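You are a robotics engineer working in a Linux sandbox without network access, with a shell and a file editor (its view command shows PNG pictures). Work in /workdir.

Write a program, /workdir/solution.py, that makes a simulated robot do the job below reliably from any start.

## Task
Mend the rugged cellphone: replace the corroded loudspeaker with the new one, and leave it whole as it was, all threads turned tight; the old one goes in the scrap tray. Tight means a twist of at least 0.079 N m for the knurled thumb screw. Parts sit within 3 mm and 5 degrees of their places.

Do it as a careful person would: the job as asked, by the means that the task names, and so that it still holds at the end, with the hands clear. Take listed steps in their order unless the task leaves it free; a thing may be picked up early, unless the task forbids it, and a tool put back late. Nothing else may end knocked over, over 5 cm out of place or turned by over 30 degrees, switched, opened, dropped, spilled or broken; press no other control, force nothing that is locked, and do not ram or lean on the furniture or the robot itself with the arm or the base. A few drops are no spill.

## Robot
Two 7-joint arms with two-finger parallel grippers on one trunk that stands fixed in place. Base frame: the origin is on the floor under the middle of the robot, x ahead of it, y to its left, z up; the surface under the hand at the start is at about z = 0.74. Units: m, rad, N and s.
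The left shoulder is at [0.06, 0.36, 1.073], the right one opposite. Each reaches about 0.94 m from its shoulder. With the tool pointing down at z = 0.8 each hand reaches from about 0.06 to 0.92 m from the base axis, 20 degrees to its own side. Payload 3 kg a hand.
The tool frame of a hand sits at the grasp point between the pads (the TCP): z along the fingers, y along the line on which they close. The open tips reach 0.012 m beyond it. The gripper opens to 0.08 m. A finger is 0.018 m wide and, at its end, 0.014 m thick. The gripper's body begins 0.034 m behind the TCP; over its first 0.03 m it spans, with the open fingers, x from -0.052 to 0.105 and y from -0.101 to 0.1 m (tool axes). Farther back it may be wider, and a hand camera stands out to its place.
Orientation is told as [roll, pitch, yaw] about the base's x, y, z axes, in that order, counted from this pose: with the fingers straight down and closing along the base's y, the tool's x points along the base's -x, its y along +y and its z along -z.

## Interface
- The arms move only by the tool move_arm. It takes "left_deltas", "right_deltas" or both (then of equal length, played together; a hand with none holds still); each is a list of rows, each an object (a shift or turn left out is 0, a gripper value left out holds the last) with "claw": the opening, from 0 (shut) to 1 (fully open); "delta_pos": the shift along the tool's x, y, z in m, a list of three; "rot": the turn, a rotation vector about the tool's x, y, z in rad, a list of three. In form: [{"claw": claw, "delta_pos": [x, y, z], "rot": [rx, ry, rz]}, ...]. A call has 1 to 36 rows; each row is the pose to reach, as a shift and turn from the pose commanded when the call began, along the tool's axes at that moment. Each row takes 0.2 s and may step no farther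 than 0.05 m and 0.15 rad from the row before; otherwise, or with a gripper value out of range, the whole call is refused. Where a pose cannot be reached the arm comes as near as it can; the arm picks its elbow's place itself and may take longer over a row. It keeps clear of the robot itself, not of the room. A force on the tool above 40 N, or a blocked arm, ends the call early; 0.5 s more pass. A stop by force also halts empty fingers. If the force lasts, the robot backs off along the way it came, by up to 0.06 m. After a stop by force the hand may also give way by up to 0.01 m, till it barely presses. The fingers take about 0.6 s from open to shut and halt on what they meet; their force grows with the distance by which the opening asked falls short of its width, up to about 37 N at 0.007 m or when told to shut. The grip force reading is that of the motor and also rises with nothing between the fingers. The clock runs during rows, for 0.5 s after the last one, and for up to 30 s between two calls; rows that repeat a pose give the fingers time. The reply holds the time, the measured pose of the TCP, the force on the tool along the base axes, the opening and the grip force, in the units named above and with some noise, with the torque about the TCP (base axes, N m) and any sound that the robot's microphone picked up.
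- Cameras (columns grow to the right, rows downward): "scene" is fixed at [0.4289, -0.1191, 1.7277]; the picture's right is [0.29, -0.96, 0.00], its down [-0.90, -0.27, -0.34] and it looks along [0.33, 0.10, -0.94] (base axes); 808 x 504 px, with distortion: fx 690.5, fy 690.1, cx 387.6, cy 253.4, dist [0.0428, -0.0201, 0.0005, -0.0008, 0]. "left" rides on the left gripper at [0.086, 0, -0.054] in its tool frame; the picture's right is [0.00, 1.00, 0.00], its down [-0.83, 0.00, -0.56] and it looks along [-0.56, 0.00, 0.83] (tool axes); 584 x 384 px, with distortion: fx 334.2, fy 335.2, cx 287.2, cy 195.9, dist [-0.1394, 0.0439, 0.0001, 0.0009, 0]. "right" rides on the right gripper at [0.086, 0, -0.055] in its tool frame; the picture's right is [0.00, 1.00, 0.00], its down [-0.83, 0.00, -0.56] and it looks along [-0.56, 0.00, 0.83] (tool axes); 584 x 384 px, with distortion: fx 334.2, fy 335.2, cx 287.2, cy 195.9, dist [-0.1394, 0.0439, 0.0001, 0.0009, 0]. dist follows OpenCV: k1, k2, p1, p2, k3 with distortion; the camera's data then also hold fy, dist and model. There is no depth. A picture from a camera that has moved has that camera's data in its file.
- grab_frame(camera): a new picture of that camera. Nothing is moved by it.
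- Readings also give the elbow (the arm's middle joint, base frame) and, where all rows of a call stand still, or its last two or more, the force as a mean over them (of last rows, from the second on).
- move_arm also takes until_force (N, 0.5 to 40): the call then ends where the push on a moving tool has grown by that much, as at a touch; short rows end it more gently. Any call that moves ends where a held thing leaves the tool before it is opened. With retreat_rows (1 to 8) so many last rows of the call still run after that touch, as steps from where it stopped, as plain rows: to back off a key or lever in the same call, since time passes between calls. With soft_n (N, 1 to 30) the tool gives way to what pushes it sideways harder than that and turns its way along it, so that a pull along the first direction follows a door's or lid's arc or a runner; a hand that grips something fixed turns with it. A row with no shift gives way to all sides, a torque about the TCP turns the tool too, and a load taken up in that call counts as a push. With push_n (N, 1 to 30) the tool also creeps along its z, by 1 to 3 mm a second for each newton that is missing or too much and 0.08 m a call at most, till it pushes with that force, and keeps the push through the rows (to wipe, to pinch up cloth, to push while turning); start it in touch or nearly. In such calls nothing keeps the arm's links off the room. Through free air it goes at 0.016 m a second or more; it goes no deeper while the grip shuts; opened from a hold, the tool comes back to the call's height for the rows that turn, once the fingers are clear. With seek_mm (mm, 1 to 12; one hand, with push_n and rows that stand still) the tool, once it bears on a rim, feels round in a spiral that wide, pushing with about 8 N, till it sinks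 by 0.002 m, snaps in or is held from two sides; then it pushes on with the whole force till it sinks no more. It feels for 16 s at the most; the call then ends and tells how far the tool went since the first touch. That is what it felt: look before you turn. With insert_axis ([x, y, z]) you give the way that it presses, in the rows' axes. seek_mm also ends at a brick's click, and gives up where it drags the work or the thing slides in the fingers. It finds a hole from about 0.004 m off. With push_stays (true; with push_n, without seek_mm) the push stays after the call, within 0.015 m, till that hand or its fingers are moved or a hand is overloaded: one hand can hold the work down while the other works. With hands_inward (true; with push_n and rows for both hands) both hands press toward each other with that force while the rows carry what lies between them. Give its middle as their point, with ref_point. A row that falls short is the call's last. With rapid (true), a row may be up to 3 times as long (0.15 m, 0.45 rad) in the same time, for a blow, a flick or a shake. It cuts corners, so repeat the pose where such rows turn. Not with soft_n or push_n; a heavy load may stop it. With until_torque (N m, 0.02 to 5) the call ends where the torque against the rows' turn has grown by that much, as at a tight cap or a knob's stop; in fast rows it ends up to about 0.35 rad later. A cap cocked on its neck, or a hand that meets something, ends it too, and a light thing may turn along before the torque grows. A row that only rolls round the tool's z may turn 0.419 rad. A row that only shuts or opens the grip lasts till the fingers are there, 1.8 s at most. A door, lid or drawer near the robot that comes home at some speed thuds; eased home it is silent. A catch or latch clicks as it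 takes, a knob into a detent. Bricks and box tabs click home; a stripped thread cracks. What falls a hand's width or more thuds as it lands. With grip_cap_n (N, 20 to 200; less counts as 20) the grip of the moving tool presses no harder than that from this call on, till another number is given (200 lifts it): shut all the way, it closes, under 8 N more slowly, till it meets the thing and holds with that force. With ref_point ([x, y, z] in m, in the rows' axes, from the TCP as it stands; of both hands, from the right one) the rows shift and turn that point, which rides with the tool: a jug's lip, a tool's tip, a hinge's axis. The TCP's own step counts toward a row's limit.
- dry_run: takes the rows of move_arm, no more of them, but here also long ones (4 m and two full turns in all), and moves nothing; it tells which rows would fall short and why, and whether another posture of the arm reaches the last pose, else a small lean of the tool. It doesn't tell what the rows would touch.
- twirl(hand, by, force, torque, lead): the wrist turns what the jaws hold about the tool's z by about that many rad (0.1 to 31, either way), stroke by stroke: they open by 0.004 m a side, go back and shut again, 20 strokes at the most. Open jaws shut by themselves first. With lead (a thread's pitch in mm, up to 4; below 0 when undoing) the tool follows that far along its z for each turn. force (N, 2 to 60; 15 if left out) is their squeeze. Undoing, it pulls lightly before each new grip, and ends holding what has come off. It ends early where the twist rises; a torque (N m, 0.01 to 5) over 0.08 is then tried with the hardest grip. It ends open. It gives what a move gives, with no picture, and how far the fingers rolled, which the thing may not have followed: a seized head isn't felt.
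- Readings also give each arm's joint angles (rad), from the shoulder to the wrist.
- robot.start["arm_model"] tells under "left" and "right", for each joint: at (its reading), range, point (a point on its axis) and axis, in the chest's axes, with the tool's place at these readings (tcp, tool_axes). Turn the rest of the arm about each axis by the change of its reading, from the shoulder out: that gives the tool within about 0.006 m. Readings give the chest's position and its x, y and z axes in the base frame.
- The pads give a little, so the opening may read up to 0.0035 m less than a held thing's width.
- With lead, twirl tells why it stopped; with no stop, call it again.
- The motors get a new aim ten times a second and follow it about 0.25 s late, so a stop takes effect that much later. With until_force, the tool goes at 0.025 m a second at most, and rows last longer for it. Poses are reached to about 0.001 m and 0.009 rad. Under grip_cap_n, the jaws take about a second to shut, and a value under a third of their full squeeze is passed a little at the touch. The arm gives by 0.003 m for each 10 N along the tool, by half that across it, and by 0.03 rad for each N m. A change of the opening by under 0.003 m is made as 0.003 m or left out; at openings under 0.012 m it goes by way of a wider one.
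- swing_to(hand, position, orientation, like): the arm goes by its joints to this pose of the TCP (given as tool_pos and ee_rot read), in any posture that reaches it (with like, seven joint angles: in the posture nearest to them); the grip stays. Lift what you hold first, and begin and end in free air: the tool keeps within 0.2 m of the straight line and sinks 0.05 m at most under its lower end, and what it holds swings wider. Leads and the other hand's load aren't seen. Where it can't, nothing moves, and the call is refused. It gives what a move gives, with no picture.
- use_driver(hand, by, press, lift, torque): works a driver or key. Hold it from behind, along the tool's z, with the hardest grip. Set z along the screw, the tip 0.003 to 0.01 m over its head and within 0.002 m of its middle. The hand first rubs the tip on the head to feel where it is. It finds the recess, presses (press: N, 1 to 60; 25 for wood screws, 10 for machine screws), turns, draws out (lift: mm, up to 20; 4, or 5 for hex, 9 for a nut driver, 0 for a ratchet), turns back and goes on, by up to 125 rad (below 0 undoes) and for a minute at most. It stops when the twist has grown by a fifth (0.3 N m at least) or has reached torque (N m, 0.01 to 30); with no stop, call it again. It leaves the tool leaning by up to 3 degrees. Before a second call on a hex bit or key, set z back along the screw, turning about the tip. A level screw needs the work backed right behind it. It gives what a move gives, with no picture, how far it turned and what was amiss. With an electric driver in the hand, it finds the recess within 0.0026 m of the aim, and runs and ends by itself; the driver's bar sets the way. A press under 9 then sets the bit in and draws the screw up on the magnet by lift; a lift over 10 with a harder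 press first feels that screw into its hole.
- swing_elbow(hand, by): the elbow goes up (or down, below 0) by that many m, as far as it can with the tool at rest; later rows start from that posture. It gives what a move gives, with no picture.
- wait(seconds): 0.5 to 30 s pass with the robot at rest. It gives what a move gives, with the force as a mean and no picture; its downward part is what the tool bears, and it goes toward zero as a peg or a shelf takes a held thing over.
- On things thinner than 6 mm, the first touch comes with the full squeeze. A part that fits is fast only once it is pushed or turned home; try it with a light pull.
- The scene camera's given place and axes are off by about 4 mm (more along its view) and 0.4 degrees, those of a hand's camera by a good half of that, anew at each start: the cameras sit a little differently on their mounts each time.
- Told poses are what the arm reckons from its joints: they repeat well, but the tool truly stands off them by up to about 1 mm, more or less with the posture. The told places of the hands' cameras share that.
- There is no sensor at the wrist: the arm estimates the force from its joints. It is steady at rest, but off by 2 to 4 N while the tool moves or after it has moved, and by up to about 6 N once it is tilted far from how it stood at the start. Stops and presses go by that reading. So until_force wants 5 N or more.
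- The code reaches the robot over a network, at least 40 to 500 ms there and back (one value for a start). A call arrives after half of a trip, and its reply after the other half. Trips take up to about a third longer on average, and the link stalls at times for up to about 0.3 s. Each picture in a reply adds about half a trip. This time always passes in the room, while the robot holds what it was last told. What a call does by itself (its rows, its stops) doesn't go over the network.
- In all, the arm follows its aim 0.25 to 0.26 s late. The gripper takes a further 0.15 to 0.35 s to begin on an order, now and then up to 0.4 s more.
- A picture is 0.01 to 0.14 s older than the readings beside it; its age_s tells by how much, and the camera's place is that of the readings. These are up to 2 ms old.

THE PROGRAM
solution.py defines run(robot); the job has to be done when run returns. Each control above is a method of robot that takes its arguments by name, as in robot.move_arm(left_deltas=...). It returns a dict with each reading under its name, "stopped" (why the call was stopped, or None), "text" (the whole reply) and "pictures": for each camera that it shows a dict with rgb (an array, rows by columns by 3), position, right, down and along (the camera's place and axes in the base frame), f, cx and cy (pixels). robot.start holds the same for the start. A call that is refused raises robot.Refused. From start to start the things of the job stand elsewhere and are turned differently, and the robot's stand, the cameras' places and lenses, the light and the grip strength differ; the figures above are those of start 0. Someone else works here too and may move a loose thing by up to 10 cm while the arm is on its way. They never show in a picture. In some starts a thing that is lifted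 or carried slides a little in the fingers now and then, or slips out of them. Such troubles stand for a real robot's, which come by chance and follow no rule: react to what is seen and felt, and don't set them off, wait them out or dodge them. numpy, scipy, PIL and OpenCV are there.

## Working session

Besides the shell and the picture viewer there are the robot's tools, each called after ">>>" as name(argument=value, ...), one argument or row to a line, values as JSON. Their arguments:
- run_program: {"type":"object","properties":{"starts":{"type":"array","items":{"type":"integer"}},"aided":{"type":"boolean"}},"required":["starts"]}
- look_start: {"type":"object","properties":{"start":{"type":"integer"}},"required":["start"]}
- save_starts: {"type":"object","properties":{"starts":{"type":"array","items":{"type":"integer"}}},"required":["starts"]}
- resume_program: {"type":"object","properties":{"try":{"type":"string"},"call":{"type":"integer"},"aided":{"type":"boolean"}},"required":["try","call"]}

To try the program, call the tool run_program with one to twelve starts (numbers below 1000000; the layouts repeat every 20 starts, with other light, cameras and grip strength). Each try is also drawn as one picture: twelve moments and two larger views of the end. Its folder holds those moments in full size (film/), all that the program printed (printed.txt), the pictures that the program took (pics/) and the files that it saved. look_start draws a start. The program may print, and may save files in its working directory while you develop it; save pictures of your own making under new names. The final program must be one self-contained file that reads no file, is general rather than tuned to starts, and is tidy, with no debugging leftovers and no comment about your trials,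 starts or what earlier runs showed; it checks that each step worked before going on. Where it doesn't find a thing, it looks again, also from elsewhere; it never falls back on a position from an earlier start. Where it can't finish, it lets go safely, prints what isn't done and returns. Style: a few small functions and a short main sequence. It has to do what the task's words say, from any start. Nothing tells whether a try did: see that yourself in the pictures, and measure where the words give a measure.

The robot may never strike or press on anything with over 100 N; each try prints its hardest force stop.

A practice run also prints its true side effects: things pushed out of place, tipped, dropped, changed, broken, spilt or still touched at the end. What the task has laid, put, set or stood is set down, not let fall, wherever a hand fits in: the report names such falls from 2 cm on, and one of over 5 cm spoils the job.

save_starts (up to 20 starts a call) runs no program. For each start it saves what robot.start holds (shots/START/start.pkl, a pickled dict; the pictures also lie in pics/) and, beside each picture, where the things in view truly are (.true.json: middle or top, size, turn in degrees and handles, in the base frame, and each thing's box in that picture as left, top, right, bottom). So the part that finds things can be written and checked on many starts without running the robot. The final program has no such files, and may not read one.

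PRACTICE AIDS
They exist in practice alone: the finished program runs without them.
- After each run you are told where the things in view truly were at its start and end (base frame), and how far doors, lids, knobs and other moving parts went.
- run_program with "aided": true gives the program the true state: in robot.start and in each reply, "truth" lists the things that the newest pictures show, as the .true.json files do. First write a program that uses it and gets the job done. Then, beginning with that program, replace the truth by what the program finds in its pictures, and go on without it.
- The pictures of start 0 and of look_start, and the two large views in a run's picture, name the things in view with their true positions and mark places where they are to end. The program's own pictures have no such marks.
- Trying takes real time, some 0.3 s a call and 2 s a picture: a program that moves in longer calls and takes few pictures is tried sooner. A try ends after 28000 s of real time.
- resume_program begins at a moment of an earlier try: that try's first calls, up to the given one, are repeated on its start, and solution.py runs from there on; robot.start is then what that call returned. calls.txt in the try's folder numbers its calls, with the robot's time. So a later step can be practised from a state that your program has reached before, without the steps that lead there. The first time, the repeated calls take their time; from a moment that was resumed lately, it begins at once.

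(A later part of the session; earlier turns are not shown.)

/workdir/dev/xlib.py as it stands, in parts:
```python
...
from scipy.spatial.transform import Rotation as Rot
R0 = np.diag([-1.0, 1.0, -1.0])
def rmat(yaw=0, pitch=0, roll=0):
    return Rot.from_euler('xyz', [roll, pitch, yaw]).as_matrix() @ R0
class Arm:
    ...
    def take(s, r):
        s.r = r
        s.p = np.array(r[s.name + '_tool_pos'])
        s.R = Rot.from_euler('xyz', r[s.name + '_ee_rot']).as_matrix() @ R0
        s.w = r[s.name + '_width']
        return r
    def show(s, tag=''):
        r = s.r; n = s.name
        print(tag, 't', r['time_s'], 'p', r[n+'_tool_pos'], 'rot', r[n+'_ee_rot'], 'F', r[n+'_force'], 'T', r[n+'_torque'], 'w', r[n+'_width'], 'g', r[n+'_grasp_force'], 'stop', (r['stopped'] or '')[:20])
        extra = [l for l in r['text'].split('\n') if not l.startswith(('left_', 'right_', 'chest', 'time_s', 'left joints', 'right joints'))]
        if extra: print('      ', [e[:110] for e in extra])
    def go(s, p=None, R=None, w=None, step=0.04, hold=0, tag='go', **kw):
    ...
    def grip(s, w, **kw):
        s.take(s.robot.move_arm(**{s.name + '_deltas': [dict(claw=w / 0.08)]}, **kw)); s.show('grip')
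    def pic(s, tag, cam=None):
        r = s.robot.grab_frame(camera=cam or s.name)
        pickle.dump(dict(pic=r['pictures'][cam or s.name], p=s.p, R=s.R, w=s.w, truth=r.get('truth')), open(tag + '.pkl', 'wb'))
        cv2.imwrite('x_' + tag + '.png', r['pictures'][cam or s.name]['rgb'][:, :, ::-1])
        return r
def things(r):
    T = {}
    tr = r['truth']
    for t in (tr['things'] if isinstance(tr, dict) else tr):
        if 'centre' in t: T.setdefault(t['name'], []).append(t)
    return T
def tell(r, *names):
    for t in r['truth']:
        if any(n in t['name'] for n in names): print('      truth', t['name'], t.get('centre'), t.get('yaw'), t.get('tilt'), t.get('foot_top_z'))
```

View /workdir/dev/a.png

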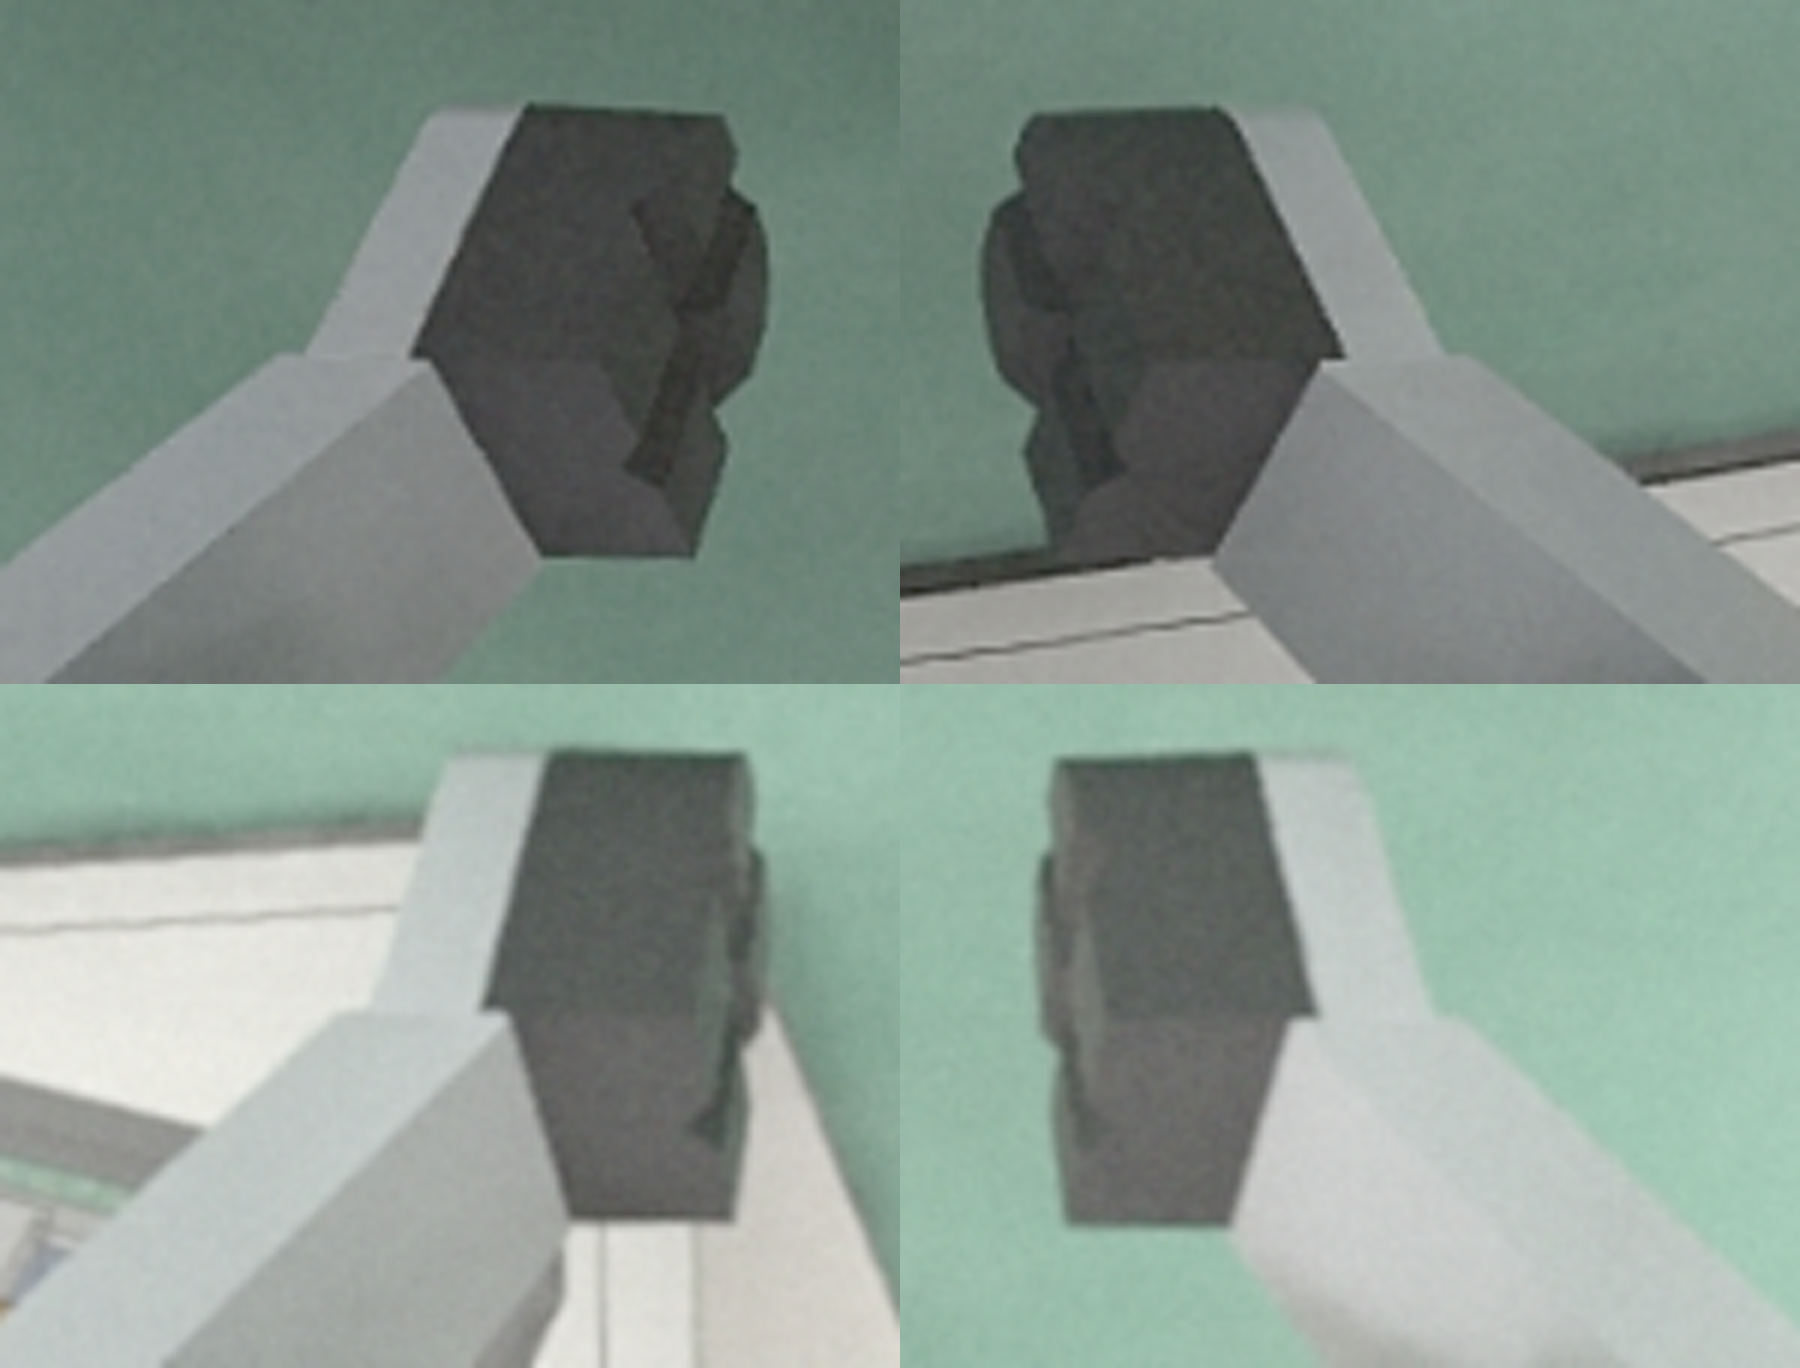

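```bash
cd /workdir; python3 - <<'EOF'
s=open('dev/xlib.py').read()
if 'def log' not in s:
    s=s.replace("R0 = np.diag","LOG = open('log.txt', 'w')\ndef log(*a):\n    print(*a, file=LOG, flush=True)\nR0 = np.diag",1)
    s=s.replace("        print(tag, 't'","        log(tag, 't'").replace("if extra: print(","if extra: log(").replace("print('      truth'","log('      truth'")
    s+='''
def exact(A, p, R, **kw):
    A.go(p, R, **kw)
    for k in range(3):
        if np.linalg.norm(A.p - p) < 0.00025 and Rot.from_matrix(A.R.T @ R).magnitude() < 0.003: break
        A.go(p, R, tag='fix')
'''
open('dev/xlib.py','w').write(s)
EOF
cat > dev/e9.py <<'EOF'
def run(robot):
    L = Arm(robot, 'left')
    c = np.array(things(robot.start)['rugged cellphone'][0]['centre'])
    Z = rmat(0); Y = rmat(-np.pi / 2)
    for k, (yaw, pitch, dx, dy, z) in enumerate([(0, 0, 0, 0, 0.88), (0, 0, 0.02, 0, 0.82), (-np.pi/2, 0, 0, 0, 0.83), (-np.pi, 0, 0, 0, 0.83), (-np.pi/2, 0, 0.03, -0.03, 0.83), (0, 0.4, 0, 0, 0.84), (np.pi/2, 0, 0, 0, 0.83)]):
        L.go([c[0] + dx, c[1] + dy, z], rmat(yaw, pitch)); L.pic(f'cal{k}')
    L.go([c[0] - 0.06, c[1] + 0.2, 0.80], Z)
    for w in (0.08, 0.05, 0.02):
        L.grip(w); L.pic(f'fin{int(w*1000)}')
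    L.go([c[0] - 0.06, c[1] + 0.2, 0.758], Z); L.go([c[0] - 0.06, c[1] + 0.2, 0.745], Z, step=0.002, until_force=6, tag='table')
    L.go(L.p + [0, 0, 0.08])
    for k, dy in enumerate([0.055, -0.055]):
        L.go([c[0], c[1] + dy, 0.82], Z, w=0.03)
        exact(L, np.array([c[0], c[1] + dy, 0.7945]), Z)
        for j in range(4):
            r = L.take(robot.twirl(hand='left', by=-31, force=20, lead=-0.8)); L.show('twirl')
            if r['stopped']: break
        L.pic(f'off{k}'); tell(L.r, 'thumb')
        exact(L, np.array([c[0], c[1] + dy, L.p[2]]), L.R)
        L.go(L.p - [0, 0, 0.012], step=0.002, until_force=5); tell(L.r, 'thumb')
        L.grip(0.03); tell(L.r, 'thumb')
        L.go(L.p + [0, 0, 0.03])
    L.go([c[0], c[1], 0.83], Y, w=0.08); L.pic('loose'); tell(L.r, 'thumb')
    exact(L, np.array([c[0], c[1], 0.779]), Y)
    L.grip(0)
    L.go(L.p + [0, 0, 0.024], step=0.002, until_force=10, tag='liftshell'); L.pic('sh0'); tell(L.r, 'thumb', 'shell', 'cell')
    if L.r['stopped']: print('shell stuck'); return
    L.go([c[0] - 0.07, c[1] + 0.19, 0.803], Y); tell(L.r, 'thumb', 'shell')
    L.go([c[0] - 0.07, c[1] + 0.19, 0.763], Y)
    L.go([c[0] - 0.07, c[1] + 0.19, 0.75], Y, step=0.002, until_force=5); q = L.p.copy()
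    L.grip(0.08); L.go(L.p + [0, 0, 0.06]); L.pic('sh1'); tell(L.r, 'thumb', 'shell')
    L.go([c[0], c[1], 0.82], Y); L.pic('in0')
    L.go(q + [0, 0, 0.06], Y); exact(L, q + [0, 0, 0.0005], Y); L.grip(0)
    L.go([q[0], q[1], 0.805]); L.go([c[0], c[1], 0.805], Y)
    exact(L, np.array([c[0], c[1], 0.80]), Y); r = L.pic('sh2'); tell(r, 'thumb', 'shell')
    L.go([c[0], c[1], 0.772], Y, step=0.002, until_force=6, tag='seat'); L.grip(0.08); tell(L.r, 'thumb', 'shell')
    L.go(L.p + [0, 0, 0.05]); L.pic('sh3')
    for k, dy in enumerate([0.055, -0.055]):
        def scr(): return [(t['yaw'], t['centre'][2]) for t in L.r['truth'] if 'thumb' in t['name'] and abs(t['centre'][1] - c[1] - dy) < 0.01]
        L.go([c[0], c[1] + dy, 0.82], Z, w=0.03); L.pic(f'pre{k}'); log(scr())
        for j in range(4):
            exact(L, np.array([c[0], c[1] + dy, 0.7945]), L.R); L.pic(f'tw{k}')
            r = L.take(robot.twirl(hand='left', by=31, force=15, lead=0.8, torque=0.1)); L.show('twirl'); log(scr())
            if r['stopped']: break
        for z in ([0.7975, 0.7938, 0.7975] if k else [0.7938, 0.7975, 0.7938]):
            exact(L, np.array([c[0], c[1] + dy, z]), Z)
            for j in range(5):
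                L.take(robot.move_arm(left_deltas=[dict(claw=0)]))
                L.take(robot.move_arm(left_deltas=[dict(rot=[0, 0, 0.05 * (i + 1)]) for i in range(3)])); a = L.r['left_torque'][2]; g = L.r['left_grasp_force']; w = L.w
                L.take(robot.move_arm(left_deltas=[dict(claw=0.3)]))
                log('  z', z, 'grip', g, w, 'twist', round(a - L.r['left_torque'][2], 2), scr(), [l for l in L.r['text'].split('\n') if not l.startswith(('left', 'right', 'chest', 'time_s'))])
        L.go(L.p + [0, 0, 0.04])
    L.go([c[0], c[1] + 0.1, 0.9], Z); L.pic('end')
EOF
cat dev/xlib.py dev/e9.py > solution.py
```

```text
(no output)
```

>>> run_program(
  starts=[4,6,14,2],
  aided=true,
)

```text
start 4: the program crashed; ended at 444 s after 68 calls; force stops 0; side effects: none; picture: runs/011_start4/film.png
truly, at the start (base frame, m): new loudspeaker middle [0.694, -0.059, 0.755], turned -105.0 degrees; yellow rear shell middle [0.608, 0.11, 0.771], turned -90.0 degrees; knurled thumb screw middle [0.608, 0.165, 0.782], turned -90.0 degrees; knurled thumb screw middle [0.608, 0.055, 0.782], turned -90.0 degrees; scrap tray top [0.538, -0.13, 0.744], turned -90.0 degrees; rugged cellphone middle [0.608, 0.11, 0.766], turned -90.0 degrees; scrap tray middle [0.538, -0.13, 0.751], turned -90.0 degrees; screw stand middle [0.688, 0.31, 0.746], turned -90.0 degrees; spare part rest middle [0.694, -0.059, 0.746], turned -105.0 degrees; leaflet middle [0.897, 0.101, 0.873], turned -82.0 degrees
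truly, at the end (base frame, m): new loudspeaker middle [0.694, -0.059, 0.755], turned -105.0 degrees; yellow rear shell middle [0.608, 0.11, 0.771], turned -90.0 degrees; knurled thumb screw middle [0.608, 0.165, 0.787], turned 17.0 degrees; knurled thumb screw middle [0.608, 0.055, 0.787], turned 7.0 degrees; rugged cellphone middle [0.608, 0.11, 0.766], turned -90.0 degrees; spare part rest middle [0.694, -0.059, 0.746], turned -105.0 degrees; scrap tray middle [0.538, -0.13, 0.751], turned -90.0 degrees; screw stand middle [0.688, 0.31, 0.746], turned -90.0 degrees; leaflet middle [0.897, 0.101, 0.873], turned -82.0 degrees
Traceback (most recent call last):
  File "solution.py", line 84, in run
    L.go([c[0] - 0.07, c[1] + 0.19, 0.75], Y, step=0.002, until_force=5); q = L.p.copy()
    ~~~~^^^^^^^^^^^^^^^^^^^^^^^^^^^^^^^^^^^^^^^^^^^^^^^^^^^^^^^^^^^^^^^^
  File "solution.py", line 31, in go
    s.take(s.robot.move_arm(**{s.name + '_deltas': rows}, **kw)); s.show(tag)
           ~~~~~~~~~~~~~~~~^^^^^^^^^^^^^^^^^^^^^^^^^^^^^^^^^^^^
Refused: the rows must be a list of 1 to 36 entries

start 6: the program crashed; ended at 455 s after 68 calls; force stops 0; side effects: none; picture: runs/011_start6/film.png
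truly, at the start (base frame, m): new loudspeaker middle [0.666, -0.048, 0.755], turned -55.0 degrees; yellow rear shell middle [0.608, 0.11, 0.771], turned -90.0 degrees; knurled thumb screw middle [0.608, 0.165, 0.782], turned -90.0 degrees; knurled thumb screw middle [0.608, 0.055, 0.782], turned -90.0 degrees; scrap tray top [0.538, -0.037, 0.744], turned 11.0 degrees; spare part rest middle [0.666, -0.048, 0.746], turned -55.0 degrees; scrap tray middle [0.538, -0.037, 0.751], turned 11.0 degrees; screw stand middle [0.688, 0.31, 0.746], turned -90.0 degrees; rugged cellphone middle [0.608, 0.11, 0.766], turned -90.0 degrees; leaflet middle [0.882, 0.107, 0.873], turned -94.0 degrees
truly, at the end (base frame, m): new loudspeaker middle [0.666, -0.048, 0.755], turned -55.0 degrees; yellow rear shell middle [0.608, 0.11, 0.771], turned -90.0 degrees; knurled thumb screw middle [0.608, 0.165, 0.787], turned 16.0 degrees; knurled thumb screw middle [0.608, 0.055, 0.787], turned 3.0 degrees; scrap tray top [0.538, -0.037, 0.744], turned 11.0 degrees; rugged cellphone middle [0.608, 0.11, 0.766], turned -90.0 degrees; scrap tray middle [0.538, -0.037, 0.751], turned 11.0 degrees; spare part rest middle [0.666, -0.048, 0.746], turned -55.0 degrees; leaflet middle [0.882, 0.107, 0.873], turned -94.0 degrees; screw stand middle [0.688, 0.31, 0.746], turned -90.0 degrees
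Traceback (most recent call last):
  File "solution.py", line 84, in run
    L.go([c[0] - 0.07, c[1] + 0.19, 0.75], Y, step=0.002, until_force=5); q = L.p.copy()
    ~~~~^^^^^^^^^^^^^^^^^^^^^^^^^^^^^^^^^^^^^^^^^^^^^^^^^^^^^^^^^^^^^^^^
  File "solution.py", line 31, in go
    s.take(s.robot.move_arm(**{s.name + '_deltas': rows}, **kw)); s.show(tag)
           ~~~~~~~~~~~~~~~~^^^^^^^^^^^^^^^^^^^^^^^^^^^^^^^^^^^^
Refused: the rows must be a list of 1 to 36 entries

start 14: the program ran to its end; ended at 631 s after 221 calls; force stops 7, the hardest at 59 N; side effects: none; picture: runs/011_start14/film.png
truly, at the start (base frame, m): new loudspeaker middle [0.753, -0.029, 0.755], turned -109.0 degrees; yellow rear shell middle [0.608, 0.06, 0.771], turned -90.0 degrees; knurled thumb screw middle [0.608, 0.115, 0.782], turned -90.0 degrees; knurled thumb screw middle [0.608, 0.005, 0.782], turned -90.0 degrees; scrap tray top [0.56, -0.104, 0.744], turned -170.0 degrees; scrap tray middle [0.56, -0.104, 0.751], turned -170.0 degrees; rugged cellphone middle [0.608, 0.06, 0.766], turned -90.0 degrees; screw stand middle [0.688, 0.26, 0.746], turned -90.0 degrees; spare part rest middle [0.753, -0.029, 0.746], turned -109.0 degrees
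truly, at the end (base frame, m): new loudspeaker middle [0.753, -0.029, 0.755], turned -109.0 degrees; yellow rear shell middle [0.608, 0.06, 0.771], turned -90.0 degrees; knurled thumb screw middle [0.603, 0.168, 0.746], turned 26.0 degrees; knurled thumb screw middle [0.672, -0.133, 0.749], turned 20.0 degrees; scrap tray top [0.56, -0.104, 0.744], turned -170.0 degrees; rugged cellphone middle [0.608, 0.06, 0.766], turned -90.0 degrees; screw stand middle [0.688, 0.26, 0.746], turned -90.0 degrees; scrap tray middle [0.56, -0.104, 0.751], turned -170.0 degrees; spare part rest middle [0.753, -0.029, 0.746], turned -109.0 degrees; leaflet middle [0.934, 0.002, 0.873], turned -84.0 degrees

start 2: the program crashed; ended at 445 s after 64 calls; force stops 0; side effects: none; picture: runs/011_start2/film.png
truly, at the start (base frame, m): new loudspeaker middle [0.62, -0.175, 0.755], turned -82.0 degrees; yellow rear shell middle [0.558, 0.01, 0.771], turned -90.0 degrees; knurled thumb screw middle [0.558, 0.065, 0.782], turned -90.0 degrees; knurled thumb screw middle [0.558, -0.045, 0.782], turned -90.0 degrees; scrap tray top [0.488, -0.23, 0.744], turned -90.0 degrees; screw stand middle [0.638, 0.21, 0.746], turned -90.0 degrees; rugged cellphone middle [0.558, 0.01, 0.766], turned -90.0 degrees; leaflet middle [0.818, 0.089, 0.873], turned -79.0 degrees; scrap tray middle [0.488, -0.23, 0.751], turned -90.0 degrees; spare part rest middle [0.62, -0.175, 0.746], turned -82.0 degrees
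truly, at the end (base frame, m): new loudspeaker middle [0.62, -0.175, 0.755], turned -82.0 degrees; yellow rear shell middle [0.558, 0.01, 0.771], turned -90.0 degrees; knurled thumb screw middle [0.558, 0.065, 0.787], turned 9.0 degrees; knurled thumb screw middle [0.558, -0.045, 0.787], turned -8.0 degrees; scrap tray top [0.488, -0.23, 0.744], turned -90.0 degrees; rugged cellphone middle [0.558, 0.01, 0.766], turned -90.0 degrees; spare part rest middle [0.62, -0.175, 0.746], turned -82.0 degrees; scrap tray middle [0.488, -0.23, 0.751], turned -90.0 degrees; leaflet middle [0.818, 0.089, 0.873], turned -79.0 degrees; screw stand middle [0.638, 0.21, 0.746], turned -90.0 degrees
Traceback (most recent call last):
  File "solution.py", line 84, in run
    L.go([c[0] - 0.07, c[1] + 0.19, 0.75], Y, step=0.002, until_force=5); q = L.p.copy()
    ~~~~^^^^^^^^^^^^^^^^^^^^^^^^^^^^^^^^^^^^^^^^^^^^^^^^^^^^^^^^^^^^^^^^
  File "solution.py", line 31, in go
    s.take(s.robot.move_arm(**{s.name + '_deltas': rows}, **kw)); s.show(tag)
           ~~~~~~~~~~~~~~~~^^^^^^^^^^^^^^^^^^^^^^^^^^^^^^^^^^^^
Refused: the rows must be a list of 1 to 36 entries
```

```bash
cd /workdir; ls; ls dev runs | head -80; cat dev/xlib.py; cat dev/e9.py
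```

```text
dev
pics
runs
shots
solution.py
start0
dev:
a.png
b.png
e1.py
e2.py
e3.py
e4.py
e5.py
e6.py
e7.py
e8.py
e9.py
mont.py
sc0.png
sc1.png
sc2.png
sc3.png
xlib.py

runs:
002_start2
003_start4
004_start4
005_start4
006_start4
007_start4
008_start4
009_start4
010_start0
010_start1
010_start10
010_start12
010_start13
010_start14
010_start3
010_start5
010_start6
010_start7
010_start8
010_start9
011_start14
011_start2
011_start4
011_start6
import numpy as np, cv2, pickle, json
from scipy.spatial.transform import Rotation as Rot
LOG = open('log.txt', 'w')
def log(*a):
    print(*a, file=LOG, flush=True)
R0 = np.diag([-1.0, 1.0, -1.0])
def rmat(yaw=0, pitch=0, roll=0):
    return Rot.from_euler('xyz', [roll, pitch, yaw]).as_matrix() @ R0
class Arm:
    def __init__(s, robot, name):
        s.robot, s.name = robot, name
        s.take(robot.start); s.n = 0
    def take(s, r):
        s.r = r
        s.p = np.array(r[s.name + '_tool_pos'])
        s.R = Rot.from_euler('xyz', r[s.name + '_ee_rot']).as_matrix() @ R0
        s.w = r[s.name + '_width']
        return r
    def show(s, tag=''):
        r = s.r; n = s.name
        log(tag, 't', r['time_s'], 'p', r[n+'_tool_pos'], 'rot', r[n+'_ee_rot'], 'F', r[n+'_force'], 'T', r[n+'_torque'], 'w', r[n+'_width'], 'g', r[n+'_grasp_force'], 'stop', (r['stopped'] or '')[:20])
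        extra = [l for l in r['text'].split('\n') if not l.startswith(('left_', 'right_', 'chest', 'time_s', 'left joints', 'right joints'))]
        if extra: log('      ', [e[:110] for e in extra])
    def go(s, p=None, R=None, w=None, step=0.04, hold=0, tag='go', **kw):
        p = s.p if p is None else np.array(p, float); R = s.R if R is None else R
        d = s.R.T @ (p - s.p); rv = Rot.from_matrix(s.R.T @ R).as_rotvec()
        n = int(max(1, np.ceil(np.linalg.norm(d) / step), np.ceil(np.linalg.norm(rv) / 0.14)))
        rows = [dict(delta_pos=(d * k / n).tolist(), rot=(rv * k / n).tolist()) for k in range(1, n + 1)]
        rows += [dict(rows[-1]) for _ in range(hold)]
        if w is not None: rows[0]['claw'] = w / 0.08
        s.take(s.robot.move_arm(**{s.name + '_deltas': rows}, **kw)); s.show(tag)
        return s.r
    def grip(s, w, **kw):
        s.take(s.robot.move_arm(**{s.name + '_deltas': [dict(claw=w / 0.08)]}, **kw)); s.show('grip')
    def pic(s, tag, cam=None):
        r = s.robot.grab_frame(camera=cam or s.name)
        pickle.dump(dict(pic=r['pictures'][cam or s.name], p=s.p, R=s.R, w=s.w, truth=r.get('truth')), open(tag + '.pkl', 'wb'))
        cv2.imwrite('x_' + tag + '.png', r['pictures'][cam or s.name]['rgb'][:, :, ::-1])
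        return r
def things(r):
    T = {}
    tr = r['truth']
    for t in (tr['things'] if isinstance(tr, dict) else tr):
        if 'centre' in t: T.setdefault(t['name'], []).append(t)
    return T
def tell(r, *names):
    for t in r['truth']:
        if any(n in t['name'] for n in names): log('      truth', t['name'], t.get('centre'), t.get('yaw'), t.get('tilt'), t.get('foot_top_z'))

def exact(A, p, R, **kw):
    A.go(p, R, **kw)
    for k in range(3):
        if np.linalg.norm(A.p - p) < 0.00025 and Rot.from_matrix(A.R.T @ R).magnitude() < 0.003: break
        A.go(p, R, tag='fix')
def run(robot):
    L = Arm(robot, 'left')
    c = np.array(things(robot.start)['rugged cellphone'][0]['centre'])
    Z = rmat(0); Y = rmat(-np.pi / 2)
    for k, (yaw, pitch, dx, dy, z) in enumerate([(0, 0, 0, 0, 0.88), (0, 0, 0.02, 0, 0.82), (-np.pi/2, 0, 0, 0, 0.83), (-np.pi, 0, 0, 0, 0.83), (-np.pi/2, 0, 0.03, -0.03, 0.83), (0, 0.4, 0, 0, 0.84), (np.pi/2, 0, 0, 0, 0.83)]):
        L.go([c[0] + dx, c[1] + dy, z], rmat(yaw, pitch)); L.pic(f'cal{k}')
    L.go([c[0] - 0.06, c[1] + 0.2, 0.80], Z)
    for w in (0.08, 0.05, 0.02):
        L.grip(w); L.pic(f'fin{int(w*1000)}')
    L.go([c[0] - 0.06, c[1] + 0.2, 0.758], Z); L.go([c[0] - 0.06, c[1] + 0.2, 0.745], Z, step=0.002, until_force=6, tag='table')
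    L.go(L.p + [0, 0, 0.08])
    for k, dy in enumerate([0.055, -0.055]):
        L.go([c[0], c[1] + dy, 0.82], Z, w=0.03)
        exact(L, np.array([c[0], c[1] + dy, 0.7945]), Z)
        for j in range(4):
            r = L.take(robot.twirl(hand='left', by=-31, force=20, lead=-0.8)); L.show('twirl')
            if r['stopped']: break
        L.pic(f'off{k}'); tell(L.r, 'thumb')
        exact(L, np.array([c[0], c[1] + dy, L.p[2]]), L.R)
        L.go(L.p - [0, 0, 0.012], step=0.002, until_force=5); tell(L.r, 'thumb')
        L.grip(0.03); tell(L.r, 'thumb')
        L.go(L.p + [0, 0, 0.03])
    L.go([c[0], c[1], 0.83], Y, w=0.08); L.pic('loose'); tell(L.r, 'thumb')
    exact(L, np.array([c[0], c[1], 0.779]), Y)
    L.grip(0)
    L.go(L.p + [0, 0, 0.024], step=0.002, until_force=10, tag='liftshell'); L.pic('sh0'); tell(L.r, 'thumb', 'shell', 'cell')
    if L.r['stopped']: print('shell stuck'); return
    L.go([c[0] - 0.07, c[1] + 0.19, 0.803], Y); tell(L.r, 'thumb', 'shell')
    L.go([c[0] - 0.07, c[1] + 0.19, 0.763], Y)
    L.go([c[0] - 0.07, c[1] + 0.19, 0.75], Y, step=0.002, until_force=5); q = L.p.copy()
    L.grip(0.08); L.go(L.p + [0, 0, 0.06]); L.pic('sh1'); tell(L.r, 'thumb', 'shell')
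    L.go([c[0], c[1], 0.82], Y); L.pic('in0')
    L.go(q + [0, 0, 0.06], Y); exact(L, q + [0, 0, 0.0005], Y); L.grip(0)
    L.go([q[0], q[1], 0.805]); L.go([c[0], c[1], 0.805], Y)
    exact(L, np.array([c[0], c[1], 0.80]), Y); r = L.pic('sh2'); tell(r, 'thumb', 'shell')
    L.go([c[0], c[1], 0.772], Y, step=0.002, until_force=6, tag='seat'); L.grip(0.08); tell(L.r, 'thumb', 'shell')
    L.go(L.p + [0, 0, 0.05]); L.pic('sh3')
    for k, dy in enumerate([0.055, -0.055]):
        def scr(): return [(t['yaw'], t['centre'][2]) for t in L.r['truth'] if 'thumb' in t['name'] and abs(t['centre'][1] - c[1] - dy) < 0.01]
        L.go([c[0], c[1] + dy, 0.82], Z, w=0.03); L.pic(f'pre{k}'); log(scr())
        for j in range(4):
            exact(L, np.array([c[0], c[1] + dy, 0.7945]), L.R); L.pic(f'tw{k}')
            r = L.take(robot.twirl(hand='left', by=31, force=15, lead=0.8, torque=0.1)); L.show('twirl'); log(scr())
            if r['stopped']: break
        for z in ([0.7975, 0.7938, 0.7975] if k else [0.7938, 0.7975, 0.7938]):
            exact(L, np.array([c[0], c[1] + dy, z]), Z)
            for j in range(5):
                L.take(robot.move_arm(left_deltas=[dict(claw=0)]))
                L.take(robot.move_arm(left_deltas=[dict(rot=[0, 0, 0.05 * (i + 1)]) for i in range(3)])); a = L.r['left_torque'][2]; g = L.r['left_grasp_force']; w = L.w
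                L.take(robot.move_arm(left_deltas=[dict(claw=0.3)]))
                log('  z', z, 'grip', g, w, 'twist', round(a - L.r['left_torque'][2], 2), scr(), [l for l in L.r['text'].split('\n') if not l.startswith(('left', 'right', 'chest', 'time_s'))])
        L.go(L.p + [0, 0, 0.04])
    L.go([c[0], c[1] + 0.1, 0.9], Z); L.pic('end')
```

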